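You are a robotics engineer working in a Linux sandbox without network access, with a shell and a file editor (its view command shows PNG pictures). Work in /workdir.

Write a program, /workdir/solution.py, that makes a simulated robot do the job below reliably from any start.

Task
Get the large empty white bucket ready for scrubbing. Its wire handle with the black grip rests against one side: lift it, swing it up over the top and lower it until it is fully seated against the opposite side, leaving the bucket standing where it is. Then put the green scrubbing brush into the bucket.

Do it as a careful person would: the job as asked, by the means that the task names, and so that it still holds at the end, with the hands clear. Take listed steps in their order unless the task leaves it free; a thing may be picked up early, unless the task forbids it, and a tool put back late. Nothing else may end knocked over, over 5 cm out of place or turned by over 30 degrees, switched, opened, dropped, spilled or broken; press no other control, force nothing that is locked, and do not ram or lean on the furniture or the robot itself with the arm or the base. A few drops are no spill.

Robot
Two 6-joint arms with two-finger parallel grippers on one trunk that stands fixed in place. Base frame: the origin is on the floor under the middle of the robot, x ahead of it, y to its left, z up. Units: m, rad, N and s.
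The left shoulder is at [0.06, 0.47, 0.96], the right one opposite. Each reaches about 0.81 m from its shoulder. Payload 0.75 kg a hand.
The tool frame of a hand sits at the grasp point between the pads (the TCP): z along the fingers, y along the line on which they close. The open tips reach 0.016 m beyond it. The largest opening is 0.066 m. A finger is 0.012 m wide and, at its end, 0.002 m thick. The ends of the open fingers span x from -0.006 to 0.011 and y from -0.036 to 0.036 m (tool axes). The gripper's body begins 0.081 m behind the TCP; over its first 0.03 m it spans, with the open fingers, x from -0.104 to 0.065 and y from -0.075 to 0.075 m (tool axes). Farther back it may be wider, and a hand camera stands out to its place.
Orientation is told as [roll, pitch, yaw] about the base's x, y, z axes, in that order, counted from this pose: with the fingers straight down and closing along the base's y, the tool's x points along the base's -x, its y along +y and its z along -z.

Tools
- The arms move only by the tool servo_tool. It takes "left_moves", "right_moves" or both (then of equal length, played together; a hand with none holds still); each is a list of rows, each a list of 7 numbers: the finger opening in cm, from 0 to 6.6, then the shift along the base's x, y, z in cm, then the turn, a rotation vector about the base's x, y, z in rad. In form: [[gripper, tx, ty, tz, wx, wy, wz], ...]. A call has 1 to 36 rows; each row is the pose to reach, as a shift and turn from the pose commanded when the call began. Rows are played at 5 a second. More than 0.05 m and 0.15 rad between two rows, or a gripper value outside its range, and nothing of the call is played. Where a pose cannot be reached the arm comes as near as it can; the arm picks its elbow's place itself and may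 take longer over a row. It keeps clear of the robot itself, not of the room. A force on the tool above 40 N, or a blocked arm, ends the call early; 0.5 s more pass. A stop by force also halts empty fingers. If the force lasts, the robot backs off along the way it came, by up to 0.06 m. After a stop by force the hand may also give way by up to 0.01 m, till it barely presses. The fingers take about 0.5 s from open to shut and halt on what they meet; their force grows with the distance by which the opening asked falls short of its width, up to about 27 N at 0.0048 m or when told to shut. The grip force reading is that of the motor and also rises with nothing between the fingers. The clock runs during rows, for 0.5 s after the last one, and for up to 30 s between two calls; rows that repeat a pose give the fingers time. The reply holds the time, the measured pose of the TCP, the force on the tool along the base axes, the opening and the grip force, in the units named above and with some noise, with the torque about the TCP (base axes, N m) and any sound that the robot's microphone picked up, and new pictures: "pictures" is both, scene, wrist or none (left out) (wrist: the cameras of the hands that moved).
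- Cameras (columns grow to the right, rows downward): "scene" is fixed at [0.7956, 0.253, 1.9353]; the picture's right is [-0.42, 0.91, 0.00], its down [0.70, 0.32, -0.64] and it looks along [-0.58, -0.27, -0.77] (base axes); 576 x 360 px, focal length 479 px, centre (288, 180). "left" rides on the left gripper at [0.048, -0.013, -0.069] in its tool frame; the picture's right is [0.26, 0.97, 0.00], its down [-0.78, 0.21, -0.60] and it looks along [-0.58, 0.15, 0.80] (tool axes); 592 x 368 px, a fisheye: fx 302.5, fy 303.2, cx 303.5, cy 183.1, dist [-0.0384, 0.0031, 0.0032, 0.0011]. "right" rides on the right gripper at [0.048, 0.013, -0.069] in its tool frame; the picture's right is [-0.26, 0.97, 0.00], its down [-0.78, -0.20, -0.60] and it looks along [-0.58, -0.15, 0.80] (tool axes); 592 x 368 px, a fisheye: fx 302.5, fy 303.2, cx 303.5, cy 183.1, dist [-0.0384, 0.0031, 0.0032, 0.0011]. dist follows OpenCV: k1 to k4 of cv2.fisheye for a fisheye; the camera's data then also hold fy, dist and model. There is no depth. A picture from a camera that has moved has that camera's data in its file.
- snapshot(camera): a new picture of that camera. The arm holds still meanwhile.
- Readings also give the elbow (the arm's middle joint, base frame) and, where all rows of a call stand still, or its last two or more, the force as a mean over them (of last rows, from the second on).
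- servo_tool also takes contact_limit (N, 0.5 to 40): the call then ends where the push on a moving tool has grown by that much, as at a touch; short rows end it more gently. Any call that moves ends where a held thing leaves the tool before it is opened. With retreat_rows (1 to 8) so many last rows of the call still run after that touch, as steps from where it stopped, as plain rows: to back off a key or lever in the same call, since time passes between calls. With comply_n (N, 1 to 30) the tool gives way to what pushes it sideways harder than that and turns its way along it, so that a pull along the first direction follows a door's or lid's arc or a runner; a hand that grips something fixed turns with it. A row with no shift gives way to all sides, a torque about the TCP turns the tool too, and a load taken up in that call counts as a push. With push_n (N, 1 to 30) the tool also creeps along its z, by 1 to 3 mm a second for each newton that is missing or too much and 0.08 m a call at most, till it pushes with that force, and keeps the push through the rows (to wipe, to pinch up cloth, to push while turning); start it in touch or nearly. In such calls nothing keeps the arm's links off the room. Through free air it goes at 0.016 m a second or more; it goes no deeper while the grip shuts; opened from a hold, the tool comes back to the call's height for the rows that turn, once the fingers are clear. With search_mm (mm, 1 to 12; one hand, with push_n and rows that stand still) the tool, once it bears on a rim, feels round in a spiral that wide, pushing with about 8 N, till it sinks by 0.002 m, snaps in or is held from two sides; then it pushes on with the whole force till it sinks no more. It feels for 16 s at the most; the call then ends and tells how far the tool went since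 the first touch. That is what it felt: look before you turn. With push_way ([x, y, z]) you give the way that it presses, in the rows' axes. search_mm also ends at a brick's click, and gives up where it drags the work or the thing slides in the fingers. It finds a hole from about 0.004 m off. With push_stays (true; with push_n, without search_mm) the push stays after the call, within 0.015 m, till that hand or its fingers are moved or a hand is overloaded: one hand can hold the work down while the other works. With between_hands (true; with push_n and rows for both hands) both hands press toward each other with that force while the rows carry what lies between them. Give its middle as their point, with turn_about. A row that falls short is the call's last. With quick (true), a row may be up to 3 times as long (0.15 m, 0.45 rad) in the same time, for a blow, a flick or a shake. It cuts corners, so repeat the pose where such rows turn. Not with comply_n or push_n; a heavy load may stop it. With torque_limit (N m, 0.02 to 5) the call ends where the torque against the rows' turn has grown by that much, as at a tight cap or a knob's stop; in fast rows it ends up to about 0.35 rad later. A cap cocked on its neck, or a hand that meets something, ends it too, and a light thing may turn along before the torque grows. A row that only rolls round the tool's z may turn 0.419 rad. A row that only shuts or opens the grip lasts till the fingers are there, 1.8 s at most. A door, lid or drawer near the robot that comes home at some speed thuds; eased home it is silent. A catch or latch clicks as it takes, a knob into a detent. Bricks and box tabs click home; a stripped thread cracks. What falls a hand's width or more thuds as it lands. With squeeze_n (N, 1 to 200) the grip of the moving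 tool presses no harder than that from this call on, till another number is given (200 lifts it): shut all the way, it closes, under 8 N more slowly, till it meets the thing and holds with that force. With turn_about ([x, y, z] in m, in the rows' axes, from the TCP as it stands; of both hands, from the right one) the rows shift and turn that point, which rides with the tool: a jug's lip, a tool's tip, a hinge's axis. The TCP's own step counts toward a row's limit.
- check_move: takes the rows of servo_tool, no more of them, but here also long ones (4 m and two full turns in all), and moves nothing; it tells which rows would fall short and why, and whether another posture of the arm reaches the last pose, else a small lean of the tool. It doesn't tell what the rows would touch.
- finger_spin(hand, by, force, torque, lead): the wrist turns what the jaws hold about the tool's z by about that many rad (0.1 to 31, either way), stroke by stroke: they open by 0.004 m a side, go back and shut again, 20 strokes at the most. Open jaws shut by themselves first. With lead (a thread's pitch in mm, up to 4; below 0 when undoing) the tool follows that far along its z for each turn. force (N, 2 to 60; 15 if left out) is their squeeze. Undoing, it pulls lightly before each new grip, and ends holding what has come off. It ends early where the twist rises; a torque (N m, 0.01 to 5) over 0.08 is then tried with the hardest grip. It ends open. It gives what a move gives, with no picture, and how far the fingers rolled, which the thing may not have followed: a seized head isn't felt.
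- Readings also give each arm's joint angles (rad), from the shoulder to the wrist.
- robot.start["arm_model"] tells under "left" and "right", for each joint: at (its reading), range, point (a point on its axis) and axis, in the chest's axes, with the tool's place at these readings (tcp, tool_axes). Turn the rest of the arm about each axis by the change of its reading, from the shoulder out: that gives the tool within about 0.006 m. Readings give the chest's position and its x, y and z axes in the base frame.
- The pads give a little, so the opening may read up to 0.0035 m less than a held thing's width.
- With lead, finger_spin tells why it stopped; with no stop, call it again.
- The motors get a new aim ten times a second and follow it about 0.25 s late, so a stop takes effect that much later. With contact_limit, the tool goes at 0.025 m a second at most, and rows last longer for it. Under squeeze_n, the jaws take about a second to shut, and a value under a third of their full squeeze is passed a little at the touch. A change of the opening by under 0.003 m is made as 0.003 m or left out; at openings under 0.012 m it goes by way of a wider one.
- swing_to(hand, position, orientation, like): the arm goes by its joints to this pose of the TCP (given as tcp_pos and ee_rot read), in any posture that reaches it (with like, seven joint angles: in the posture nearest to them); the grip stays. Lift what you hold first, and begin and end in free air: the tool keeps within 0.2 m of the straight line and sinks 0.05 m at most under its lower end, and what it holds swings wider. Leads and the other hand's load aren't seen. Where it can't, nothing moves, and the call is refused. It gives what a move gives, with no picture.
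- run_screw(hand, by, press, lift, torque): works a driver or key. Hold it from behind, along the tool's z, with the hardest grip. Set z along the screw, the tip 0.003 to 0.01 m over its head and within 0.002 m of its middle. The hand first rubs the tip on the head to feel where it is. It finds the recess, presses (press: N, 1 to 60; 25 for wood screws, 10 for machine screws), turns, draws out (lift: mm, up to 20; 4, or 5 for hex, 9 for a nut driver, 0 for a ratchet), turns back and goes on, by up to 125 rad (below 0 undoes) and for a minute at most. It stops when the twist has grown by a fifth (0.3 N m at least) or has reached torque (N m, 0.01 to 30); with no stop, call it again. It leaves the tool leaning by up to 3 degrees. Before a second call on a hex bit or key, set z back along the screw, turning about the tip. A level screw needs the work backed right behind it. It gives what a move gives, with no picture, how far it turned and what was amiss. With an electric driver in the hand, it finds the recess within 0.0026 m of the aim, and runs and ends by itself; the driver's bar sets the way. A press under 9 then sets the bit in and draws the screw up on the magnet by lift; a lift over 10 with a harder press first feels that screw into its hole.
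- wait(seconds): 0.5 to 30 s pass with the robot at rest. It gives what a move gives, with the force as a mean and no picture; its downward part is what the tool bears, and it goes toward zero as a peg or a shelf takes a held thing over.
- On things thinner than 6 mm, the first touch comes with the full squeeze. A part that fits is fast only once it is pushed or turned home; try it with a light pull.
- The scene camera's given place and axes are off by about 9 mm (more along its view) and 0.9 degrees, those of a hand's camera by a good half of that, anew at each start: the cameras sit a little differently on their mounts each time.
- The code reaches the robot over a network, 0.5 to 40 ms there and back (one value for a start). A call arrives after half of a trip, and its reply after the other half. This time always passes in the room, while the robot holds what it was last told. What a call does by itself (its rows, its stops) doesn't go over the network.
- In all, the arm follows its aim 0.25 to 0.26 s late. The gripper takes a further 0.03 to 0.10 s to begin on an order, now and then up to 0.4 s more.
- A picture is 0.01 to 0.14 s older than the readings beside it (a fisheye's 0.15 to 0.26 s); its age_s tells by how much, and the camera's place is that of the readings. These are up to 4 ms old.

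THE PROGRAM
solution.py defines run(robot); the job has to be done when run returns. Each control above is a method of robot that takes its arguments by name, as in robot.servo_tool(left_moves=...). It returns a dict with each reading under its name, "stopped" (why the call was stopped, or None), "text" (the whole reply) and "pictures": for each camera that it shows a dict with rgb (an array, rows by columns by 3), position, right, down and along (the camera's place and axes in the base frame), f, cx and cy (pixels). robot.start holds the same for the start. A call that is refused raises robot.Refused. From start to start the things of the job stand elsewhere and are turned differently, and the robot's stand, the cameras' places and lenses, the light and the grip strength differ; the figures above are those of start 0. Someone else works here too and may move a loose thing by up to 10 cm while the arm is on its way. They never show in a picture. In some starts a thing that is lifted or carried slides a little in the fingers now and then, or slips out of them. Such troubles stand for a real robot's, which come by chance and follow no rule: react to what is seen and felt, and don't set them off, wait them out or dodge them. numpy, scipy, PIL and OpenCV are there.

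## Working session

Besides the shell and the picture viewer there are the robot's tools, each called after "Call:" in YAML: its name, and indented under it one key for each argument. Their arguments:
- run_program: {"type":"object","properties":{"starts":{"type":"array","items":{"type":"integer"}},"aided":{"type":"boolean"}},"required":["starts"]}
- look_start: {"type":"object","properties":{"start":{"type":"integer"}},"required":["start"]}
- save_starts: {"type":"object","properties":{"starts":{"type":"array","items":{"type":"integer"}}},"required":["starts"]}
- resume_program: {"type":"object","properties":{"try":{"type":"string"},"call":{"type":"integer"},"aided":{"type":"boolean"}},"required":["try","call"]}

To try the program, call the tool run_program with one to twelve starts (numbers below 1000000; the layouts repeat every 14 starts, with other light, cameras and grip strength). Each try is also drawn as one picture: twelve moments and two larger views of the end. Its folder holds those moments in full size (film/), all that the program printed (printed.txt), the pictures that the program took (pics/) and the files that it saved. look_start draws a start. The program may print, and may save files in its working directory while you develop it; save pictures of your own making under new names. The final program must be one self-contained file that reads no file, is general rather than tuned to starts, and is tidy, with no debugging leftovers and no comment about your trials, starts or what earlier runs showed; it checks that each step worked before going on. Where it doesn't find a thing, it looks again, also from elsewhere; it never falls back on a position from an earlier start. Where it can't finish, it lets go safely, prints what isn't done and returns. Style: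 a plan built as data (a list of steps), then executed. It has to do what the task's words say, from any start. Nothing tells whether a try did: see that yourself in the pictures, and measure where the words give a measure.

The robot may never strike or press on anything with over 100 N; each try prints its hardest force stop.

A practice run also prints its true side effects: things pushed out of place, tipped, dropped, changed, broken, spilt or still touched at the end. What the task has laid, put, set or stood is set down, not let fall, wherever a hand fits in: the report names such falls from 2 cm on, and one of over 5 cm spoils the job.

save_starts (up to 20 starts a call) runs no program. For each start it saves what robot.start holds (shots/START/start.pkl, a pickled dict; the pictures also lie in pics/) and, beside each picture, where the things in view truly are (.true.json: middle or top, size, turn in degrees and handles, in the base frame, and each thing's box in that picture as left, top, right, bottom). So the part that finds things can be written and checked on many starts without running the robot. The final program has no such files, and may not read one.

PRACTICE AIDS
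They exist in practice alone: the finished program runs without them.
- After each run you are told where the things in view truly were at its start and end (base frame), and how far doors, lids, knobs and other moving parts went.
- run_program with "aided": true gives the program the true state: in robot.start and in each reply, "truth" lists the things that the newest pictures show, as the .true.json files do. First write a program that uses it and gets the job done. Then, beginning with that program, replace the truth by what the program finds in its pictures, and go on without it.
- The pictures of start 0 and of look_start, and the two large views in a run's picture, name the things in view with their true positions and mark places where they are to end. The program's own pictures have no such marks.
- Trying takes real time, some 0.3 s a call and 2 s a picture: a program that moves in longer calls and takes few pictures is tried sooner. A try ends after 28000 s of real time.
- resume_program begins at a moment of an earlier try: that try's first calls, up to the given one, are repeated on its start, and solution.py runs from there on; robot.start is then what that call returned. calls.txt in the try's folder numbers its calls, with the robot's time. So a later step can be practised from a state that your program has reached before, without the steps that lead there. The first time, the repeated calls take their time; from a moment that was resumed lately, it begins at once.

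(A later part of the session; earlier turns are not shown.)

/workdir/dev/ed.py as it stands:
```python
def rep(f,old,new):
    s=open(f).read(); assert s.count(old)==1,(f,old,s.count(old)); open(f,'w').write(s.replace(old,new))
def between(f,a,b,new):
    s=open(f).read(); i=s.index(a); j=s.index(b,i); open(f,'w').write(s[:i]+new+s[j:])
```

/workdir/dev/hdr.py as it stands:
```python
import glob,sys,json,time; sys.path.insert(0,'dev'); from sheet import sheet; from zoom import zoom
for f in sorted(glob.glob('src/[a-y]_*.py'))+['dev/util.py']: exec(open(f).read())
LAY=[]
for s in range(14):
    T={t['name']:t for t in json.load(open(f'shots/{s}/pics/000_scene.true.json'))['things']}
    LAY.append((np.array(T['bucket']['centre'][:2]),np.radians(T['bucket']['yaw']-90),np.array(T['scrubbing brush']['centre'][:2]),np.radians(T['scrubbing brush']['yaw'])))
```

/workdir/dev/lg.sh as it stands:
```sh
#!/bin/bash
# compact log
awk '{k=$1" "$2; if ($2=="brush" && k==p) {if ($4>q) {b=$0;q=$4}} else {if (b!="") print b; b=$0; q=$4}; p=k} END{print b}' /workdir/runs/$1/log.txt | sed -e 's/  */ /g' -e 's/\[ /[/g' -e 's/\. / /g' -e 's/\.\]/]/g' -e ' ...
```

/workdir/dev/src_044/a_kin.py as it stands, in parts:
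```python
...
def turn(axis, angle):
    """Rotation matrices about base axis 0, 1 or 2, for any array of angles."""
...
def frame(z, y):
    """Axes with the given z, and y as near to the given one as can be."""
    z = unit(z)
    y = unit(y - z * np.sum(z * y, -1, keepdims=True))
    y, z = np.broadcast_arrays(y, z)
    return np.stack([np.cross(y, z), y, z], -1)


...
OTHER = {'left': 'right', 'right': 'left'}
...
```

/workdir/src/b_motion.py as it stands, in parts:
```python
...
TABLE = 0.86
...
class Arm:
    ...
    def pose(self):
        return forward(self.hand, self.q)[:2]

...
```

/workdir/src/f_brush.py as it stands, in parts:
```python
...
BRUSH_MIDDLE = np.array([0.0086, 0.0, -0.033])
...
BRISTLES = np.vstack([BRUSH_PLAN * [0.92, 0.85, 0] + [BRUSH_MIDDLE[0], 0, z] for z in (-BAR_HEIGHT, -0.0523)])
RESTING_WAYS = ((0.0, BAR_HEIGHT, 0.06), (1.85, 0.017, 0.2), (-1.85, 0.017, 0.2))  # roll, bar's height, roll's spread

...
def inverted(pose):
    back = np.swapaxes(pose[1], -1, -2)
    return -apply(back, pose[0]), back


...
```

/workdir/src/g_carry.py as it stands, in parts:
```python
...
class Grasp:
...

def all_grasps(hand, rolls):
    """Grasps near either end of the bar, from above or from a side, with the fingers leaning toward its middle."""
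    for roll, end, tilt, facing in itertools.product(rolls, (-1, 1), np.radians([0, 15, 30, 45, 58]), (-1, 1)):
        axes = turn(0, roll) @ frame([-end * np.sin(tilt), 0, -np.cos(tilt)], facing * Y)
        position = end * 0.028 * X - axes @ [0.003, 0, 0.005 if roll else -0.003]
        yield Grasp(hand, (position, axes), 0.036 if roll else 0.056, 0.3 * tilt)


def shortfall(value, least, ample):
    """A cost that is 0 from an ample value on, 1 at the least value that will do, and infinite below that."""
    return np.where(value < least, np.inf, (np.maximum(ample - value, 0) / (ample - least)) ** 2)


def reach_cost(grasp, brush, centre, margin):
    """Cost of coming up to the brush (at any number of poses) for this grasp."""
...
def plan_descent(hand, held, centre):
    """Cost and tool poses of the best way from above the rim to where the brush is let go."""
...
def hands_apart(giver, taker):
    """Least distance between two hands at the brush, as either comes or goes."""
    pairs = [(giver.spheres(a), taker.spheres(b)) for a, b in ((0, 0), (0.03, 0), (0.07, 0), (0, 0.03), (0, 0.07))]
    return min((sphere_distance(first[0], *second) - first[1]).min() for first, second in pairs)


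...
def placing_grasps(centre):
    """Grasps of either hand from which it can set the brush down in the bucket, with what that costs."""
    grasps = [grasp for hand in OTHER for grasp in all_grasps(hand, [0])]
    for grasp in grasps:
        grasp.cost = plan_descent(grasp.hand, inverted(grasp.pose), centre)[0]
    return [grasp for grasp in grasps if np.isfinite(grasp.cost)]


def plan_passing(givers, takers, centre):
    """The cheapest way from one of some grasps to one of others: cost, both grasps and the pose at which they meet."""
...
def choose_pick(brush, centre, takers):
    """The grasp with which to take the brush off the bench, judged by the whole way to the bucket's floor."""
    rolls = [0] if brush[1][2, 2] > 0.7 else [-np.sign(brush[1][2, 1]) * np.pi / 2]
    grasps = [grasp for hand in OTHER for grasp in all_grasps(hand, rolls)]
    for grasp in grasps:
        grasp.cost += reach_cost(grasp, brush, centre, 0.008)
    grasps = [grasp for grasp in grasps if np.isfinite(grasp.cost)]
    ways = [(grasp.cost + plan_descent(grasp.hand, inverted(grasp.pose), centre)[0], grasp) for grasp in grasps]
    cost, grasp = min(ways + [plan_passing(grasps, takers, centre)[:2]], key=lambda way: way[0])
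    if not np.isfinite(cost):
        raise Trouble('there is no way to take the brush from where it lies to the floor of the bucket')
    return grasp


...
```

```bash
cd /workdir; dev/lg.sh 048_start201 | sed -n '/find the brush/,$p' | grep -v hyp; echo; dev/lg.sh 048_start3017 | sed -n '/find the brush/,$p' | grep -v hyp; cat runs/048_start3017/printed.txt; cat dev/plan14.py; nproc
```

```text
== find the brush 86.3
16 locate ('q 0.73', ([0.419, 0.304, 0.905]), ([2., -2., 174])) | brush [0.431, 0.307, 0.902] yaw 177 tilt 0 low 0.860
== pick up the brush 94.2
 take l end+1 t58 cam-in
17 brush q 0.70 l d [-21 -34 3] [-2 4 6] at [0.445 0.336 0.906] [-0 2 -179] gap 0.0659 | brush [0.431, 0.307, 0.902] yaw 177 tilt 0 low 0.860
18 brush q 0.69 l d [1 1 2] [-0 -1 0] at [0.444 0.336 0.908] [-1 1 -179] gap 0.0659 | brush [0.431, 0.307, 0.902] yaw 177 tilt 0 low 0.860
19 brush q 0.67 l d [1 4 0] [-0 -0 -1] at [0.443 0.332 0.908] [-1 1 -180] gap 0.0659 | brush [0.431, 0.307, 0.902] yaw 177 tilt 0 low 0.860
20 brush q 0.69 l d [-1 3 0] [-1 -0 -0] at [0.443 0.329 0.908] [-2 1 180] gap 0.0560 | brush [0.431, 0.307, 0.902] yaw 177 tilt 0 low 0.860
21 held q 0.67 l d [1 0 0] [-0 -0 0] at [0.443 0.325 0.957] [-2 0 180] gap 0.0250 | brush [0.434, 0.302, 0.954] yaw 177 tilt 1 low 0.910
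21 held q 0.67 l d [4 0 8] [-0 17 0] at [0.443 0.325 0.956] [-2 0 180] gap 0.0250 | brush [0.434, 0.302, 0.954] yaw 177 tilt 1 low 0.910
21 held q 0.67 l d [1 0 -8] [-0 -17 0] at [0.443 0.324 0.956] [-2 0 180] gap 0.0250 | brush [0.434, 0.302, 0.954] yaw 177 tilt 1 low 0.910
21 held q 0.27 l d [-7 6 3] [3 17 -5] at [0.44 0.317 0.943] [4 -17 175] gap 0.0250 | brush [0.434, 0.302, 0.954] yaw 177 tilt 1 low 0.910
21 held q 0.18 l d [2 1 1] [4 -4 -3] at [0.453 0.322 0.971] [0 30 175] gap 0.0250 | brush [0.434, 0.302, 0.954] yaw 177 tilt 1 low 0.910
21 held q 0.00 l d [0 0 0] [0 0 0] at [0.415 0.325 0.953] [-2 -51 -179] gap 0.0250 | brush [0.434, 0.302, 0.954] yaw 177 tilt 1 low 0.910
21 held q 0.21 l d [2 2 1] [5 1 -4] at [0.458 0.319 0.981] [-3 53 171] gap 0.0250 | brush [0.434, 0.302, 0.954] yaw 177 tilt 1 low 0.910
== get the brush into the better hand 124.6
 !! servo_tool stopped in row 23 (left hand): the held thing left the tool; the commanded pose is now the measured one []
Could not get the brush into the better hand: the left arm fell short (stopped in row 23 (left hand): the held thing left the tool; the commanded pose is now the measured one)
== back off 132.1
== find the brush 136.3
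23 locate ('q 0.54', ([0.365, 0.249, 0.881]), ([98., -12., -52])) | brush [0.38, 0.248, 0.886] yaw -48 tilt 106 low 0.839
== pick up the brush 144.5
 take l end+1 t15 cam-in
24 brush q 0.38 l d [-2 -0 -13] [9 2 -11] at [0.372 0.259 0.885] [107 -1 -49] gap 0.0659 | brush [0.38, 0.248, 0.886] yaw -48 tilt 106 low 0.839
25 brush q 0.37 l d [-1 5 -2] [1 0 -1] at [0.372 0.261 0.891] [108 -1 -48] gap 0.0659 | brush [0.38, 0.248, 0.886] yaw -48 tilt 106 low 0.839
26 brush q 0.40 l d [2 -1 -2] [-2 -0 0] at [0.375 0.261 0.891] [107 -1 -48] gap 0.0358 | brush [0.38, 0.248, 0.886] yaw -48 tilt 106 low 0.839
27 held q 0.29 l d [4 -13 -2] [8 -1 4] at [0.38 0.261 0.932] [115 -5 -50] gap 0.0170 | brush [0.38, 0.249, 0.932] yaw -47 tilt 108 low 0.886
27 held q 0.17 l d [-4 -2 -1] [-2 -3 -8] at [0.379 0.263 0.928] [105 -9 -53] gap 0.0170 | brush [0.38, 0.249, 0.932] yaw -47 tilt 108 low 0.886
27 held q 0.50 l d [1 -11 2] [1 -0 16] at [0.373 0.262 0.938] [108 -1 -48] gap 0.0170 | brush [0.38, 0.249, 0.932] yaw -47 tilt 108 low 0.886
27 held q 0.39 l d [0 4 -2] [4 -1 -34] at [0.383 0.26 0.928] [111 -2 -48] gap 0.0170 | brush [0.38, 0.249, 0.932] yaw -47 tilt 108 low 0.886
27 held q 0.20 l d [1 5 -0] [3 4 7] at [0.374 0.255 0.96 ] [113 23 -35] gap 0.0170 | brush [0.38, 0.249, 0.932] yaw -47 tilt 108 low 0.886
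27 held q 0.22 l d [-10 6 -5] [2 -9 -14] at [0.385 0.263 0.923] [120 -34 -71] gap 0.0170 | brush [0.38, 0.249, 0.932] yaw -47 tilt 108 low 0.886
27 held q 0.16 l d [1 5 -0] [6 2 12] at [0.377 0.248 0.965] [119 36 -32] gap 0.0170 | brush [0.38, 0.249, 0.932] yaw -47 tilt 108 low 0.886
== get the brush into the better hand 169.7
28 held q 0.60 l d [3 -1 -2] [-3 0 -0] at [0.324 0.162 0.97 ] [21 -23 -0] gap 0.0170 | brush [0.319, 0.159, 0.957] yaw -1 tilt 32 low 0.880
28 held q 0.60 l d [2 8 -3] [-3 -0 -18] at [0.324 0.162 0.97 ] [21 -23 -0] gap 0.0170 | brush [0.319, 0.159, 0.957] yaw -1 tilt 32 low 0.880
28 held q 0.60 l d [7 -10 -2] [-3 0 17] at [0.324 0.162 0.97 ] [21 -23 -0] gap 0.0170 | brush [0.319, 0.159, 0.957] yaw -1 tilt 32 low 0.880
28 held q 0.48 l d [3 7 -3] [2 -1 -35] at [0.329 0.156 0.969] [25 -23 -1] gap 0.0170 | brush [0.319, 0.159, 0.957] yaw -1 tilt 32 low 0.880
28 held q 0.58 l d [9 -18 0] [-0 1 34] at [0.32 0.164 0.972] [23 -23 -0] gap 0.0170 | brush [0.319, 0.159, 0.957] yaw -1 tilt 32 low 0.880
28 held q 0.18 l d [-7 9 -7] [6 -11 -5] at [0.327 0.155 0.966] [4 -42 52] gap 0.0170 | brush [0.319, 0.159, 0.957] yaw -1 tilt 32 low 0.880
28 held q 0.23 l d [-5 -0 -0] [-3 3 -1] at [0.316 0.188 0.98 ] [29 5 -46] gap 0.0170 | brush [0.319, 0.159, 0.957] yaw -1 tilt 32 low 0.880
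29 brush q 0.66 r d [-18 -3 -3] [3 3 -2] at [0.304 0.164 0.961] [27 -20 -1] gap 0.0659 | brush [0.314, 0.162, 0.96] yaw -1 tilt 34 low 0.882
 take r end-1 t15 cam-out
30 brush q 0.62 r d [3 1 1] [1 0 -0] at [0.322 0.166 0.974] [28 -20 -1] gap 0.0659 | brush [0.331, 0.163, 0.972] yaw -1 tilt 35 low 0.893
31 brush q 0.58 r d [0 0 -1] [-0 -1 0] at [0.323 0.167 0.974] [28 -21 -1] gap 0.0659 | brush [0.331, 0.163, 0.972] yaw -1 tilt 35 low 0.893
32 brush q 0.48 r d [-2 -1 -1] [1 -0 -0] at [0.321 0.167 0.973] [29 -21 -2] gap 0.0560 | brush [0.332, 0.163, 0.972] yaw -1 tilt 35 low 0.893
33 held q 0.52 r d [4 -1 -2] [0 4 -0] at [0.322 0.167 0.972] [29 -17 1] gap 0.0230 | brush [0.33, 0.163, 0.971] yaw 0 tilt 33 low 0.895
33 held q 0.52 r d [1 0 -7] [-2 17 -0] at [0.32 0.166 0.974] [27 -20 -1] gap 0.0230 | brush [0.33, 0.163, 0.971] yaw 0 tilt 33 low 0.895
33 held q 0.52 r d [4 -1 6] [0 -12 -0] at [0.322 0.168 0.971] [29 -16 1] gap 0.0230 | brush [0.33, 0.163, 0.971] yaw 0 tilt 33 low 0.895
33 held q 0.30 r d [-5 -1 -1] [-2 6 -4] at [0.318 0.156 0.989] [41 -41 -24] gap 0.0230 | brush [0.33, 0.163, 0.971] yaw 0 tilt 33 low 0.895
33 held q 0.48 r d [-0 3 -7] [-4 -13 2] at [0.307 0.178 0.95 ] [23 -3 11] gap 0.0230 | brush [0.33, 0.163, 0.971] yaw 0 tilt 33 low 0.895
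33 held q 0.24 r d [-1 -4 2] [-1 17 -6] at [0.314 0.148 0.998] [48 -45 -31] gap 0.0230 | brush [0.33, 0.163, 0.971] yaw 0 tilt 33 low 0.895
33 held q 0.20 r d [1 -1 1] [-3 -2 4] at [0.291 0.173 0.949] [28 21 26] gap 0.0230 | brush [0.33, 0.163, 0.971] yaw 0 tilt 33 low 0.895
== bring the brush over the bucket 208.0
34 held q 0.67 r d [-2 1 1] [-1 -2 0] at [0.398 -0.111 1.207] [-1 -5 47] gap 0.0230 | brush [0.408, -0.115, 1.206] yaw 46 tilt 6 low 1.155
34 held q 0.67 r d [-2 1 -7] [-1 15 0] at [0.398 -0.111 1.207] [-1 -5 47] gap 0.0230 | brush [0.408, -0.115, 1.206] yaw 46 tilt 6 low 1.155
34 held q 0.67 r d [-4 1 9] [-1 -19 1] at [0.398 -0.111 1.207] [-1 -5 47] gap 0.0230 | brush [0.408, -0.115, 1.206] yaw 46 tilt 6 low 1.155
34 held q 0.26 r d [-2 2 -0] [-5 17 -2] at [0.4 -0.11 1.225] [-4 -21 45] gap 0.0230 | brush [0.408, -0.115, 1.206] yaw 46 tilt 6 low 1.155
34 held q 0.44 r d [2 2 -3] [-1 -16 3] at [0.388 -0.119 1.183] [-0 15 49] gap 0.0230 | brush [0.408, -0.115, 1.206] yaw 46 tilt 6 low 1.155
34 held q 0.11 r d [1 -2 -2] [-0 3 -6] at [0.408 -0.105 1.245] [7 -52 37] gap 0.0230 | brush [0.408, -0.115, 1.206] yaw 46 tilt 6 low 1.155
34 held q 0.31 r d [9 5 -4] [-6 -17 4] at [0.38 -0.127 1.172] [-2 31 51] gap 0.0230 | brush [0.408, -0.115, 1.206] yaw 46 tilt 6 low 1.155
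35 look q 0.80 r [-9 -9 1 40 23 -37] r 138.2 z 356.5 > r 140.6 z 356.8 psi 3.19 [0.427 -0.078] 152 | psi 3.19 [0.437, -0.084] 151 t0
== set the brush down in the bucket 218.9
36 look q 0.83 r [-5 -3 -6 35 27 -33] r 61.5 z 272.8 > r 58.9 z 271.5 psi 3.19 [0.426 -0.079] 152 | psi 3.19 [0.437, -0.084] 151 t0
37 held q 0.73 r d [-1 -0 1] [-0 -0 -0] at [0.411 -0.092 1.114] [-0 7 47] gap 0.0230 | brush [0.422, -0.096, 1.114] yaw 47 tilt 7 low 1.062
37 held q 0.73 r d [-1 0 -7] [-0 17 -0] at [0.411 -0.092 1.114] [-1 7 47] gap 0.0230 | brush [0.422, -0.096, 1.114] yaw 47 tilt 7 low 1.062
37 held q 0.73 r d [-3 -0 9] [-0 -18 -1] at [0.411 -0.092 1.114] [-0 7 47] gap 0.0230 | brush [0.422, -0.096, 1.114] yaw 47 tilt 7 low 1.062
37 held q 0.23 r d [-2 -2 5] [-0 9 -4] at [0.418 -0.089 1.137] [1 -18 43] gap 0.0230 | brush [0.422, -0.096, 1.114] yaw 47 tilt 7 low 1.062
37 held q 0.43 r d [4 1 -0] [-0 -17 2] at [0.401 -0.101 1.096] [1 25 49] gap 0.0230 | brush [0.422, -0.096, 1.114] yaw 47 tilt 7 low 1.062
37 held q 0.20 r d [-5 -5 4] [2 10 -6] at [0.419 -0.091 1.145] [7 -34 39] gap 0.0230 | brush [0.422, -0.096, 1.114] yaw 47 tilt 7 low 1.062
37 held q 0.24 r d [2 1 1] [-4 -4 4] at [0.387 -0.118 1.1 ] [2 55 55] gap 0.0230 | brush [0.422, -0.096, 1.114] yaw 47 tilt 7 low 1.062
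38 held q 0.66 r d [0 -0 1] [-0 -4 -0] at [0.43 -0.077 0.918] [-1 10 47] gap 0.0230 | brush [0.437, -0.082, 0.918] yaw 47 tilt 10 low 0.862
38 held q 0.67 r d [-0 0 -7] [-0 13 0] at [0.43 -0.077 0.918] [-1 9 47] gap 0.0230 | brush [0.437, -0.082, 0.918] yaw 47 tilt 10 low 0.862
38 held q 0.66 r d [-2 -0 9] [0 -21 -0] at [0.43 -0.077 0.918] [-1 10 47] gap 0.0230 | brush [0.437, -0.082, 0.918] yaw 47 tilt 10 low 0.862
38 held q 0.21 r d [-2 -1 4] [-3 8 -4] at [0.436 -0.074 0.939] [-2 -13 43] gap 0.0230 | brush [0.437, -0.082, 0.918] yaw 47 tilt 10 low 0.862
38 held q 0.32 r d [1 -1 2] [-0 -4 3] at [0.413 -0.096 0.908] [2 44 51] gap 0.0230 | brush [0.437, -0.082, 0.918] yaw 47 tilt 10 low 0.862
38 held q 0.24 r d [-5 -3 2] [-2 18 -5] at [0.435 -0.077 0.943] [0 -20 42] gap 0.0230 | brush [0.437, -0.082, 0.918] yaw 47 tilt 10 low 0.862
38 held q 0.17 r d [3 2 1] [-6 -0 4] at [0.402 -0.106 0.907] [3 64 57] gap 0.0230 | brush [0.437, -0.082, 0.918] yaw 47 tilt 10 low 0.862
== see the brush in the bucket 246.5
== take the hands clear 252.4
Done: the handle is seated on the other side and the brush is in the bucket.

== find the brush 88.3
16 locate ('q 0.75', ([0.367, 0.403, 0.902]), ([-1., 2., -155])) | brush [0.368, 0.398, 0.902] yaw -157 tilt 0 low 0.860
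== pick up the brush 95.9
 take l end+1 t45 cam-in
17 brush q 0.70 l d [-1 15 9] [4 -1 -2] at [0.375 0.387 0.91 ] [3 1 -157] gap 0.0660 | brush [0.368, 0.398, 0.902] yaw -157 tilt 0 low 0.860
18 brush q 0.70 l d [-0 0 0] [-0 -0 0] at [0.376 0.387 0.91 ] [2 1 -157] gap 0.0660 | brush [0.368, 0.398, 0.902] yaw -157 tilt 0 low 0.860
19 brush q 0.67 l d [0 -3 0] [-1 -0 0] at [0.374 0.39 0.91 ] [2 1 -156] gap 0.0660 | brush [0.368, 0.398, 0.902] yaw -157 tilt 0 low 0.860
20 brush q 0.69 l d [0 -1 0] [-0 0 -0] at [0.373 0.391 0.91 ] [2 1 -157] gap 0.0559 | brush [0.368, 0.398, 0.902] yaw -157 tilt 0 low 0.860
21 held q 0.70 l d [1 1 -0] [-1 -1 -0] at [0.373 0.391 0.958] [1 1 -156] gap 0.0252 | brush [0.368, 0.396, 0.95] yaw -157 tilt 0 low 0.907
21 held q 0.70 l d [3 1 8] [-1 17 -0] at [0.373 0.391 0.958] [1 0 -156] gap 0.0252 | brush [0.368, 0.396, 0.95] yaw -157 tilt 0 low 0.907
21 held q 0.70 l d [1 1 -9] [-1 -18 -0] at [0.372 0.391 0.958] [1 1 -156] gap 0.0252 | brush [0.368, 0.396, 0.95] yaw -157 tilt 0 low 0.907
21 held q 0.57 l d [3 2 14] [-3 30 0] at [0.374 0.391 0.956] [-1 -4 -156] gap 0.0252 | brush [0.368, 0.396, 0.95] yaw -157 tilt 0 low 0.907
21 held q 0.38 l d [2 5 4] [-0 -5 -4] at [0.38 0.391 0.976] [-1 31 -160] gap 0.0252 | brush [0.368, 0.396, 0.95] yaw -157 tilt 0 low 0.907
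21 held q 0.20 l d [2 8 1] [1 1 -12] at [0.349 0.373 0.955] [17 -48 -176] gap 0.0252 | brush [0.368, 0.396, 0.95] yaw -157 tilt 0 low 0.907
21 held q 0.38 l d [0 5 -0] [2 -3 -5] at [0.387 0.392 0.984] [-1 49 -162] gap 0.0252 | brush [0.368, 0.396, 0.95] yaw -157 tilt 0 low 0.907
== get the brush into the better hand 125.3
22 held q 0.62 l d [5 -0 -2] [0 3 0] at [0.375 0.21 0.977] [-44 -21 65] gap 0.0252 | brush [0.376, 0.214, 0.974] yaw 67 tilt 49 low 0.894
22 held q 0.61 l d [6 -0 5] [0 20 1] at [0.375 0.21 0.977] [-44 -21 65] gap 0.0252 | brush [0.376, 0.214, 0.974] yaw 67 tilt 49 low 0.894
22 held q 0.61 l d [6 -0 -8] [0 -13 0] at [0.375 0.211 0.977] [-44 -20 64] gap 0.0252 | brush [0.376, 0.214, 0.974] yaw 67 tilt 49 low 0.894
22 held q 0.58 l d [8 1 10] [-1 36 1] at [0.376 0.21 0.976] [-46 -21 66] gap 0.0252 | brush [0.376, 0.214, 0.974] yaw 67 tilt 49 low 0.894
22 held q 0.30 l d [8 -0 7] [6 -3 -3] at [0.358 0.208 0.986] [-35 -2 44] gap 0.0252 | brush [0.376, 0.214, 0.974] yaw 67 tilt 49 low 0.894
22 held q 0.20 l d [1 6 -1] [0 5 -10] at [0.384 0.236 0.982] [-71 -58 112] gap 0.0252 | brush [0.376, 0.214, 0.974] yaw 67 tilt 49 low 0.894
22 held q 0.32 l d [-0 2 1] [6 2 -4] at [0.343 0.198 0.986] [-38 14 28] gap 0.0252 | brush [0.376, 0.214, 0.974] yaw 67 tilt 49 low 0.894
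23 brush q 0.58 r d [-0 1 -2] [1 -3 -2] at [0.373 0.208 0.981] [-45 -26 68] gap 0.0660 | brush [0.372, 0.21, 0.977] yaw 69 tilt 51 low 0.896
 take r end-1 t30 cam-out
24 brush q 0.56 r d [2 -1 1] [1 4 -1] at [0.372 0.207 0.982] [-42 -24 64] gap 0.0660 | brush [0.37, 0.209, 0.977] yaw 65 tilt 48 low 0.898
25 brush q 0.55 r d [-1 1 -0] [0 -0 -0] at [0.371 0.206 0.981] [-42 -24 64] gap 0.0660 | brush [0.371, 0.209, 0.978] yaw 65 tilt 48 low 0.899
26 brush q 0.50 r d [2 -2 2] [0 1 -0] at [0.371 0.206 0.984] [-42 -24 63] gap 0.0559 | brush [0.371, 0.208, 0.979] yaw 65 tilt 48 low 0.900
27 held q 0.57 r d [-2 -1 3] [0 0 0] at [0.37 0.206 0.982] [-42 -23 63] gap 0.0228 | brush [0.371, 0.208, 0.977] yaw 65 tilt 48 low 0.898
27 held q 0.30 r d [1 -1 0] [1 1 -2] at [0.368 0.215 0.993] [-47 -37 75] gap 0.0228 | brush [0.371, 0.208, 0.977] yaw 65 tilt 48 low 0.898
27 held q 0.37 r d [3 -1 1] [1 -6 2] at [0.376 0.205 0.973] [-39 -14 57] gap 0.0228 | brush [0.371, 0.208, 0.977] yaw 65 tilt 48 low 0.898
27 held q 0.36 r d [-3 3 -4] [-6 17 -3] at [0.365 0.212 0.991] [-53 -38 76] gap 0.0228 | brush [0.371, 0.208, 0.977] yaw 65 tilt 48 low 0.898
27 held q 0.28 r d [3 3 -5] [-4 -10 3] at [0.379 0.194 0.959] [-42 -3 50] gap 0.0228 | brush [0.371, 0.208, 0.977] yaw 65 tilt 48 low 0.898
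27 held q 0.16 r d [-2 -2 -2] [-2 2 -7] at [0.355 0.218 1.01 ] [-77 -58 115] gap 0.0228 | brush [0.371, 0.208, 0.977] yaw 65 tilt 48 low 0.898
27 held q 0.25 r d [4 -3 -1] [5 -6 -5] at [0.374 0.181 0.955] [-35 9 30] gap 0.0228 | brush [0.371, 0.208, 0.977] yaw 65 tilt 48 low 0.898
== bring the brush over the bucket 174.2
 !! servo_tool stopped in row 4 (right hand): the force on the tool passed its limit at 40 N (the readings are from after the stop); the commanded pose is now the measured one
Could not bring the brush over the bucket: the right arm fell short (stopped in row 4 (right hand): the force on the tool passed its limit at 40 N (the readings are from after
== back off 178.1
== find the bucket 179.6
 recover q 0.65 lead 13 psi 3.19
29 found q 0.65 l [-3 -10 -8 -12 32 20] > r 278.8 z 437.1 psi 3.19 [0.444 -0.073] 119 | psi 3.19 [0.445, -0.079] 120 t0
== get the brush into the better hand 202.1
== bring the brush over the bucket 208.5
30 held q 0.56 r d [-1 1 1] [-1 -1 -0] at [0.413 -0.107 1.206] [-1 2 46] gap 0.0228 | brush [0.418, -0.103, 1.202] yaw 46 tilt 3 low 1.155
30 held q 0.38 r d [-1 0 6] [-2 7 -2] at [0.415 -0.106 1.218] [-1 -8 44] gap 0.0228 | brush [0.418, -0.103, 1.202] yaw 46 tilt 3 low 1.155
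30 held q 0.54 r d [0 0 4] [1 -13 1] at [0.413 -0.107 1.201] [1 6 46] gap 0.0228 | brush [0.418, -0.103, 1.202] yaw 46 tilt 3 low 1.155
30 held q 0.34 r d [-5 -3 2] [1 13 -4] at [0.416 -0.108 1.22 ] [3 -19 42] gap 0.0228 | brush [0.418, -0.103, 1.202] yaw 46 tilt 3 low 1.155
30 held q 0.37 r d [8 4 2] [-3 -10 3] at [0.406 -0.111 1.189] [-2 26 49] gap 0.0228 | brush [0.418, -0.103, 1.202] yaw 46 tilt 3 low 1.155
30 held q 0.15 r d [-0 -2 -1] [-0 -4 -8] at [0.426 -0.098 1.24 ] [9 -53 33] gap 0.0228 | brush [0.418, -0.103, 1.202] yaw 46 tilt 3 low 1.155
30 held q 0.20 r d [4 2 2] [-4 -3 6] at [0.393 -0.127 1.19 ] [3 50 54] gap 0.0228 | brush [0.418, -0.103, 1.202] yaw 46 tilt 3 low 1.155
31 look q 0.80 r [5 9 -17 -17 43 37] r 134.0 z 356.7 > r 128.7 z 355.1 psi 3.20 [0.441 -0.079] 119 | psi 3.19 [0.445, -0.079] 120 t0
== set the brush down in the bucket 216.9
32 look q 0.85 r [0 11 -15 -9 40 31] r 63.0 z 280.2 > r 63.6 z 278.1 psi 3.20 [0.443 -0.076] 120 | psi 3.19 [0.445, -0.079] 120 t0
33 held q 0.62 r d [0 -0 -0] [0 1 0] at [0.421 -0.1 1.121] [1 15 46] gap 0.0228 | brush [0.426, -0.101, 1.121] yaw 46 tilt 15 low 1.059
33 held q 0.62 r d [1 -0 -7] [0 18 0] at [0.421 -0.1 1.121] [1 15 46] gap 0.0228 | brush [0.426, -0.101, 1.121] yaw 46 tilt 15 low 1.059
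33 held q 0.60 r d [-1 -0 6] [1 -16 0] at [0.422 -0.1 1.121] [1 15 46] gap 0.0228 | brush [0.426, -0.101, 1.121] yaw 46 tilt 15 low 1.059
33 held q 0.32 r d [-6 -2 2] [-0 15 -3] at [0.424 -0.1 1.135] [1 -6 43] gap 0.0228 | brush [0.426, -0.101, 1.121] yaw 46 tilt 15 low 1.059
33 held q 0.43 r d [7 4 3] [-5 -11 3] at [0.413 -0.105 1.109] [-1 37 50] gap 0.0228 | brush [0.426, -0.101, 1.121] yaw 46 tilt 15 low 1.059
33 held q 0.28 r d [-6 -4 5] [1 3 -8] at [0.432 -0.096 1.15 ] [7 -34 36] gap 0.0228 | brush [0.426, -0.101, 1.121] yaw 46 tilt 15 low 1.059
33 held q 0.06 r d [-2 0 1] [1 1 -0] at [0.397 -0.124 1.12 ] [2 66 47] gap 0.0228 | brush [0.426, -0.101, 1.121] yaw 46 tilt 15 low 1.059
34 held q 0.63 r d [1 0 4] [-0 -6 -0] at [0.45 -0.069 0.925] [-0 16 46] gap 0.0218 | brush [0.455, -0.071, 0.927] yaw 45 tilt 17 low 0.862
34 held q 0.62 r d [2 0 -3] [-0 11 -0] at [0.45 -0.069 0.925] [-0 16 46] gap 0.0218 | brush [0.455, -0.071, 0.927] yaw 45 tilt 17 low 0.862
34 held q 0.47 r d [0 -0 8] [1 -20 1] at [0.45 -0.069 0.921] [1 20 47] gap 0.0218 | brush [0.455, -0.071, 0.927] yaw 45 tilt 17 low 0.862
34 held q 0.26 r d [0 -4 2] [4 10 -3] at [0.457 -0.065 0.938] [4 -3 44] gap 0.0218 | brush [0.455, -0.071, 0.927] yaw 45 tilt 17 low 0.862
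34 held q 0.35 r d [10 4 4] [-5 -11 4] at [0.438 -0.078 0.909] [-1 46 51] gap 0.0218 | brush [0.455, -0.071, 0.927] yaw 45 tilt 17 low 0.862
34 held q 0.25 r d [-4 -7 5] [5 9 -6] at [0.458 -0.067 0.948] [8 -20 40] gap 0.0218 | brush [0.455, -0.071, 0.927] yaw 45 tilt 17 low 0.862
34 held q 0.07 r d [1 1 1] [4 -1 -1] at [0.421 -0.096 0.922] [2 73 44] gap 0.0218 | brush [0.455, -0.071, 0.927] yaw 45 tilt 17 low 0.862
== see the brush in the bucket 242.8
== take the hands clear 248.8
Done: the handle is seated on the other side and the brush is in the bucket.
   swing right 1 1 0.5 0.45 0.0 [0.93, 0.73]
   swing right 1 1 0.5 0.45 0.0 [0.93, 0.73]
   take l end+1 t45 cam-in
   take r end-1 t30 cam-out
   !! servo_tool stopped in row 4 (right hand): the force on the tool passed its limit at 40 N (the readings are from after the stop); the commanded pose is now the measured one []
Could not bring the brush over the bucket: the right arm fell short (stopped in row 4 (right hand): the force on the tool passed its limit at 40 N (the readings are from after the stop); the
Done: the handle is seated on the other side and the brush is in the bucket.
exec(open('dev/hdr.py').read())
def desc(g):
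    z=g.pose[1][:,2]; end=np.sign(g.pose[0][0]); return '%s end%+d t%.0f cam-%s'%(g.hand[0],end,np.degrees(np.arcsin(abs(z[0]))),'out' if g.pose[1][0,0]*end>0 else 'in')
for s in map(int,sys.argv[1:]):
    c,_,b,yaw=LAY[s]; R=turn(2,yaw); brush=(np.r_[b,TABLE+BAR_HEIGHT]-R@[.0086,0,0],R); t=time.time()
    T=placing_grasps(c); sw=None
    try: g=choose_pick(brush,c,T)
    except Trouble as e: print(s,e); continue
    d=plan_descent(g.hand,inverted(g.pose),c)[0]; cost,_,tk,m=plan_passing([g],T,c)
    print(s,'pick',desc(g),'%.1f direct %.1f pass %.1f'%(g.cost,d+g.cost,cost),tk and (desc(tk),'%.1f apart %.3f'%(tk.cost,hands_apart(g,tk)),m[0],rpy(m[1])),'%.1fs'%(time.time()-t))
2
```

```bash
cd /workdir; sed -n 114,123p runs/048_start3017/calls.txt; cat > solution.py <<'E'
def run(robot):
    print(robot.start['text'])
E
```

```text
114 167.9 s servo_tool
115 170.4 s servo_tool
116 173.2 s servo_tool
117 174.2 s wait
118 174.2 s snapshot
119 178.1 s servo_tool
120 179.6 s wait
121 180.6 s wait
122 180.6 s snapshot
123 184.5 s swing_to
```

Call:
resume_program:
  try: "048_start3017"
  call: 119
  aided: true

```text
start 3017: the program ran to its end; ended at 178 s after 0 calls; force stops 1, the hardest at 40 N; side effects: brush is still touched; picture: runs/049_start3017/film.png
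truly, at the start (base frame, m): bucket handle middle [0.379, 0.036, 1.098], turned to 93.0 degrees (shut 93.0, open -93.0); scrubbing brush middle [0.368, 0.398, 0.902], turned -157.0 degrees; bucket middle [0.445, -0.079, 0.992], turned -150.0 degrees; wooden spoon middle [0.516, 0.58, 0.868], turned 88.0 degrees; bench burner knob middle [0.632, 0.378, 0.923], turned to 0.0 degrees (shut 0.0, open 160.0)
truly, at the end (base frame, m): bucket handle middle [0.511, -0.194, 1.098], turned to -93.0 degrees (shut 93.0, open -93.0); scrubbing brush middle [0.368, 0.212, 0.984], turned 65.0 degrees; bucket middle [0.445, -0.079, 0.992], turned -150.0 degrees; bench burner knob middle [0.632, 0.378, 0.923], turned to 0.0 degrees (shut 0.0, open 160.0); wooden spoon middle [0.516, 0.58, 0.868], turned 88.0 degrees
truly, parts that move: bucket handle turns from 93 (shut) to -93 (open) degrees: 93 at the start, -93 to 93 on the way, -93 at the end; bench burner knob turns from 0 (shut) to 160 (open) degrees: 0 at the start, 0 to 0 on the way, 0 at the end
time: 178.1
left_tcp_pos: [0.3046, 0.4763, 1.1527]
left_ee_rot: [0.01, 0.021, 0.007]
left_contact_force: [-0.7, -0.2, -1.5]
left_ft_torque: [-0.09, -0.29, -0.04]
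left_finger_gap: 0.066
left_grip_force: 0.0
left_joint angles: [-0.016, -0.319, 0.0, 1.59, -0.012, 1.892, -0.012]
left_elbow: [0.022, 0.4691, 1.2639]
right_tcp_pos: [0.3272, 0.1934, 0.9925]
right_ee_rot: [-1.026, -0.75, 1.684]
right_contact_force: [-4.4, -28.1, -2.0]
right_ft_torque: [0.14, -0.14, 0.33]
right_finger_gap: 0.0228
right_grip_force: 33.0
right_joint angles: [1.389, 0.99, 0.0, 0.602, -1.098, 0.935, 0.552]
right_elbow: [0.1111, -0.191, 1.075]
right joints allow a turn about the tool's z of: [2.443, -3.491]
chest position: [0.0, 0.0, 0.9598]
chest axes: [[1.0, 0.0, 0.0], [0.0, 1.0, 0.0], [0.0, 0.0, 1.0]]
stops so far: 1, the hardest at 40 N
stopped in row 4 (right hand): the force on the tool passed its limit at 40 N (the readings are from after the stop); the commanded pose is now the measured one
```

```bash
cd /workdir; cp dev/final_044.py solution.py
```

```text
(no output)
```

```bash
cd /workdir; cat > dev/t.py <<'E'
from ed import *
between('src/g_carry.py','def all_grasps(hand, rolls):','def shortfall','''def all_grasps(roll=0.0):
    """Grasps of the bar, with the fingers leaning toward its middle: from above, or rolled to go through the arch."""
    for hand, end, tilt, facing in itertools.product(OTHER, (-1, 1), np.radians([0, 15, 30, 45, 58]), (-1, 1)):
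        axes = turn(0, roll) @ frame([-end * np.sin(tilt), 0, -np.cos(tilt)], facing * Y)
        if not roll:
            yield Grasp(hand, (end * 0.028 * X - axes @ [0.003, 0, -0.003], axes), 0.056, 0.3 * tilt)
        elif tilt < 0.8:
            clear_of_post = end * (0.018 - 0.021 * np.tan(tilt))
            yield Grasp(hand, (clear_of_post * X - axes @ [0.003, 0, 0.007], axes), 0.033, 2 * tilt ** 2)


''')
rep('src/g_carry.py',"grasps = [grasp for hand in OTHER for grasp in all_grasps(hand, [0])]","grasps = list(all_grasps())")
rep('src/g_carry.py','''    rolls = [0] if brush[1][2, 2] > 0.7 else [-np.sign(brush[1][2, 1]) * np.pi / 2]
    grasps = [grasp for hand in OTHER for grasp in all_grasps(hand, rolls)]
''','''    grasps = list(all_grasps(0.0 if brush[1][2, 2] > 0.7 else -np.sign(brush[1][2, 1]) * np.pi / 2))
''')
rep('src/f_brush.py',"(1.85, 0.017, 0.2), (-1.85, 0.017, 0.2))","(1.8, 0.017, 0.2), (-1.8, 0.017, 0.2))")
E
python3 -c "
import sys; sys.path.insert(0,'dev'); exec(open('dev/t.py').read())"
cat > dev/side0.py <<'E'
exec(open('dev/hdr.py').read())
def desc(g):
    z=g.pose[1][:,2]; return '%s x%+.0f t%+.0f cam%+d r%+d'%(g.hand[0],g.pose[0][0]*1000,np.degrees(np.arcsin(-z[0])),np.sign(g.pose[1][0,0]),round(z[1]))
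for s in map(int,sys.argv[1:]):
    c=LAY[s][0]; T=placing_grasps(c); print(s,c,[(desc(t),round(float(t.cost),1)) for t in T])
    for g in all_grasps(np.pi/2):
        g.cost=0; d=plan_descent(g.hand,inverted(g.pose),c)[0]; cost,_,tk,m=plan_passing([g],T,c)
        print('  ',desc(g),'direct %.1f pass %.1f'%(d,cost),tk and desc(tk),'apart max %.3f'%max([hands_apart(g,t) for t in T if t.hand!=g.hand]+[-1]))
E
time python3 dev/side0.py 11
```

```text
11 [ 0.381 -0.079] [('l x-31 t-0 cam+1 r+0', 8.7), ('l x-30 t-15 cam+1 r+0', 5.5), ('l x-29 t-30 cam+1 r+0', 6.5), ('l x-24 t-30 cam-1 r+0', 9.5), ('l x-28 t-45 cam+1 r+0', 6.9), ('l x-24 t-45 cam-1 r+0', 6.3), ('l x-27 t-58 cam+1 r+0', 6.6), ('l x-24 t-58 cam-1 r+0', 5.6), ('l x+30 t+15 cam-1 r+0', 8.1), ('l x+24 t+45 cam+1 r+0', 8.4), ('r x-31 t-0 cam+1 r+0', 1.6), ('r x-25 t-0 cam-1 r+0', 1.8), ('r x-30 t-15 cam+1 r+0', 2.1), ('r x-24 t-15 cam-1 r+0', 1.1), ('r x-29 t-30 cam+1 r+0', 3.3), ('r x-24 t-30 cam-1 r+0', 1.8), ('r x-28 t-45 cam+1 r+0', 4.5), ('r x-24 t-45 cam-1 r+0', 2.7), ('r x-27 t-58 cam+1 r+0', 5.1), ('r x-24 t-58 cam-1 r+0', 3.9), ('r x+25 t-0 cam+1 r+0', 2.2), ('r x+31 t-0 cam-1 r+0', 1.7), ('r x+24 t+15 cam+1 r+0', 1.4), ('r x+30 t+15 cam-1 r+0', 1.8), ('r x+24 t+30 cam+1 r+0', 1.9), ('r x+29 t+30 cam-1 r+0', 3.1), ('r x+24 t+45 cam+1 r+0', 3.1), ('r x+28 t+45 cam-1 r+0', 4.7), ('r x+24 t+58 cam+1 r+0', 4.3), ('r x+27 t+58 cam-1 r+0', 5.7)]
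   l x-21 t-0 cam+1 r+1 direct inf pass 4.0 r x+30 t+15 cam-1 r+0 apart max 0.015
   l x-15 t-0 cam-1 r+1 direct inf pass 3.8 r x+24 t+30 cam+1 r+0 apart max 0.019
   l x-17 t-15 cam+1 r+1 direct inf pass 3.5 r x+30 t+15 cam-1 r+0 apart max 0.022
   l x-11 t-15 cam-1 r+1 direct inf pass 3.7 r x+30 t+15 cam-1 r+0 apart max 0.024
   l x-12 t-30 cam+1 r+1 direct inf pass 3.8 r x+30 t+15 cam-1 r+0 apart max 0.023
   l x-7 t-30 cam-1 r+1 direct inf pass 3.7 r x+30 t+15 cam-1 r+0 apart max 0.023
   l x-4 t-45 cam+1 r+1 direct inf pass 3.7 r x+24 t+30 cam+1 r+0 apart max 0.021
   l x+0 t-45 cam-1 r+1 direct inf pass 3.8 r x+30 t+15 cam-1 r+0 apart max 0.023
   l x+15 t-0 cam+1 r+1 direct inf pass 3.7 r x-24 t-30 cam-1 r+0 apart max 0.019
   l x+21 t-0 cam-1 r+1 direct inf pass 3.4 r x-24 t-15 cam-1 r+0 apart max 0.020
   l x+11 t+15 cam+1 r+1 direct inf pass 3.2 r x-24 t-15 cam-1 r+0 apart max 0.024
   l x+17 t+15 cam-1 r+1 direct inf pass 3.1 r x-24 t-15 cam-1 r+0 apart max 0.022
   l x+7 t+30 cam+1 r+1 direct inf pass 3.1 r x-24 t-15 cam-1 r+0 apart max 0.023
   l x+12 t+30 cam-1 r+1 direct inf pass 2.9 r x-24 t-15 cam-1 r+0 apart max 0.023
   l x-0 t+45 cam+1 r+1 direct inf pass 3.1 r x-24 t-15 cam-1 r+0 apart max 0.023
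   l x+4 t+45 cam-1 r+1 direct inf pass 2.9 r x-24 t-15 cam-1 r+0 apart max 0.021
   r x-21 t-0 cam+1 r+1 direct inf pass 10.1 l x+30 t+15 cam-1 r+0 apart max 0.018
   r x-15 t-0 cam-1 r+1 direct inf pass 11.1 l x+30 t+15 cam-1 r+0 apart max 0.019
   r x-17 t-15 cam+1 r+1 direct 8.8 pass 9.6 l x+30 t+15 cam-1 r+0 apart max 0.022
   r x-11 t-15 cam-1 r+1 direct inf pass 10.5 l x+30 t+15 cam-1 r+0 apart max 0.022
   r x-12 t-30 cam+1 r+1 direct 8.0 pass 9.6 l x+30 t+15 cam-1 r+0 apart max 0.022
   r x-7 t-30 cam-1 r+1 direct 9.3 pass 10.5 l x+30 t+15 cam-1 r+0 apart max 0.022
   r x-4 t-45 cam+1 r+1 direct 9.1 pass 9.6 l x+30 t+15 cam-1 r+0 apart max 0.020
   r x+0 t-45 cam-1 r+1 direct 9.4 pass 10.0 l x+30 t+15 cam-1 r+0 apart max 0.019
   r x+15 t-0 cam+1 r+1 direct inf pass 7.1 l x-24 t-58 cam-1 r+0 apart max 0.019
   r x+21 t-0 cam-1 r+1 direct inf pass 7.8 l x-24 t-58 cam-1 r+0 apart max 0.015
   r x+11 t+15 cam+1 r+1 direct inf pass 7.1 l x-30 t-15 cam+1 r+0 apart max 0.024
   r x+17 t+15 cam-1 r+1 direct inf pass 7.7 l x-30 t-15 cam+1 r+0 apart max 0.022
   r x+7 t+30 cam+1 r+1 direct inf pass 6.9 l x-30 t-15 cam+1 r+0 apart max 0.023
   r x+12 t+30 cam-1 r+1 direct inf pass 7.8 l x-24 t-58 cam-1 r+0 apart max 0.022
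   r x-0 t+45 cam+1 r+1 direct inf pass 7.1 l x-30 t-15 cam+1 r+0 apart max 0.020
   r x+4 t+45 cam-1 r+1 direct inf pass 8.0 l x-30 t-15 cam+1 r+0 apart max 0.020
real	0m16.450s
user	0m14.463s
sys	0m1.024s
```

```bash
cd /workdir; cat > dev/side1.py <<'E'
exec(open('dev/hdr.py').read())
c=LAY[11][0]
xs=np.arange(0.26,0.63,0.04); ys=np.arange(-0.0,0.56,0.05); yaws=np.arange(24)*np.pi/12
for roll,h,_ in RESTING_WAYS[:2]:
    P=np.array([(x,y,TABLE+h) for x in xs for y in ys]); R=turn(2,yaws)@turn(1,-.12*(roll!=0))@turn(0,roll)
    pos=P[:,None]-R@BRUSH_MIDDLE*[1,1,0]; axes=np.broadcast_to(R,pos.shape+(3,))
    gs=list(all_grasps(0 if not roll else -np.sign(R[0][2,1])*np.pi/2))
    C=np.array([reach_cost(g,(pos,axes),c,0.008) for g in gs])
    ok=np.isfinite(C).any(0).mean(1).reshape(len(xs),len(ys))
    print('roll',roll,'\n      ',' '.join('%4.2f'%y for y in ys))
    for x,row in zip(xs,ok): print('%.2f  '%x,' '.join('%4.0f'%(100*v) for v in row))
E
time python3 dev/side1.py; cat shots/11/pics/000_scene.true.json | python3 -c "
import json,sys
for t in json.load(sys.stdin)['things']: print(t)"
```

```text
roll 0.0 
       -0.00 0.05 0.10 0.15 0.20 0.25 0.30 0.35 0.40 0.45 0.50 0.55
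0.26     79   92  100  100  100  100  100  100  100  100  100  100
0.30     42   75  100  100  100  100  100  100  100  100  100  100
0.34      0   67   92  100  100  100  100  100  100  100  100  100
0.38      0   58   83  100  100  100  100  100  100  100  100  100
0.42      0   42   67  100  100  100  100  100  100  100  100  100
0.46     21   42   58  100  100  100  100  100  100  100  100  100
0.50     21   33   50  100  100  100  100  100  100  100   92   83
0.54      8   17   33   58   75   92   92   92   92   62   62   50
0.58      4   17   29   50   58   67   71   67   46   33   21    0
0.62      0    0   21   33   46   46   50   42   29   12    4    0
roll 1.8 
       -0.00 0.05 0.10 0.15 0.20 0.25 0.30 0.35 0.40 0.45 0.50 0.55
0.26     46   71   92  100  100  100  100  100  100  100  100  100
0.30      4   46   83  100  100  100  100  100  100  100  100  100
0.34      0   25   79   96  100  100  100  100  100  100  100  100
0.38      0   29   79   88  100  100  100  100  100  100  100  100
0.42      0   38   71   83  100  100  100  100  100  100  100   92
0.46      0   38   62   75   88  100  100  100  100   92   88   83
0.50      0   46   54   67   75   83   88   88   79   67   67   38
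0.54      8   46   50   58   67   75   79   71   62   54   50    4
0.58      4   17   42   46   54   58   62   62   54   33    4    0
0.62      0    4    8   21   25   25   25   21   21    4    0    0
{'name': 'bucket handle', 'centre': [0.251, -0.107, 1.098], 'handles': [[0.238, -0.109, 1.097]], 'moves': 'turns', 'axis': [0.21, -0.98, 0.0], 'pivot': [0.381, -0.079, 1.105], 'now': 93.0, 'shut_open': [93.0, -93.0], 'box': [198, 191, 324, 257]}
{'name': 'scrubbing brush', 'centre': [0.473, 0.309, 0.902], 'size': [0.163, 0.063, 0.084], 'yaw': -29.0, 'tilt': 0, 'foot_top_z': [0.86, 0.944], 'handles': [[0.465, 0.313, 0.935]], 'box': [404, 262, 433, 323]}
{'name': 'bucket', 'centre': [0.381, -0.079, 0.992], 'size': [0.28, 0.276, 0.265], 'yaw': -78.0, 'tilt': 0, 'foot_top_z': [0.86, 1.125], 'box': [199, 184, 327, 324]}
{'name': 'wooden spoon', 'centre': [0.505, 0.58, 0.868], 'size': [0.299, 0.048, 0.016], 'yaw': 88.0, 'tilt': 0, 'foot_top_z': [0.86, 0.876], 'handles': [[0.502, 0.521, 0.866]], 'box': [465, 281, 574, 303]}
{'name': 'bench burner knob', 'centre': [0.632, 0.378, 0.923], 'handles': [[0.62, 0.378, 0.923]], 'moves': 'turns', 'axis': [-1.0, 0.0, 0.0], 'pivot': [0.644, 0.378, 0.923], 'now': 0.0, 'shut_open': [0.0, 160.0], 'box': [469, 336, 487, 350]}
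real	0m2.770s
user	0m2.569s
sys	0m0.195s
```

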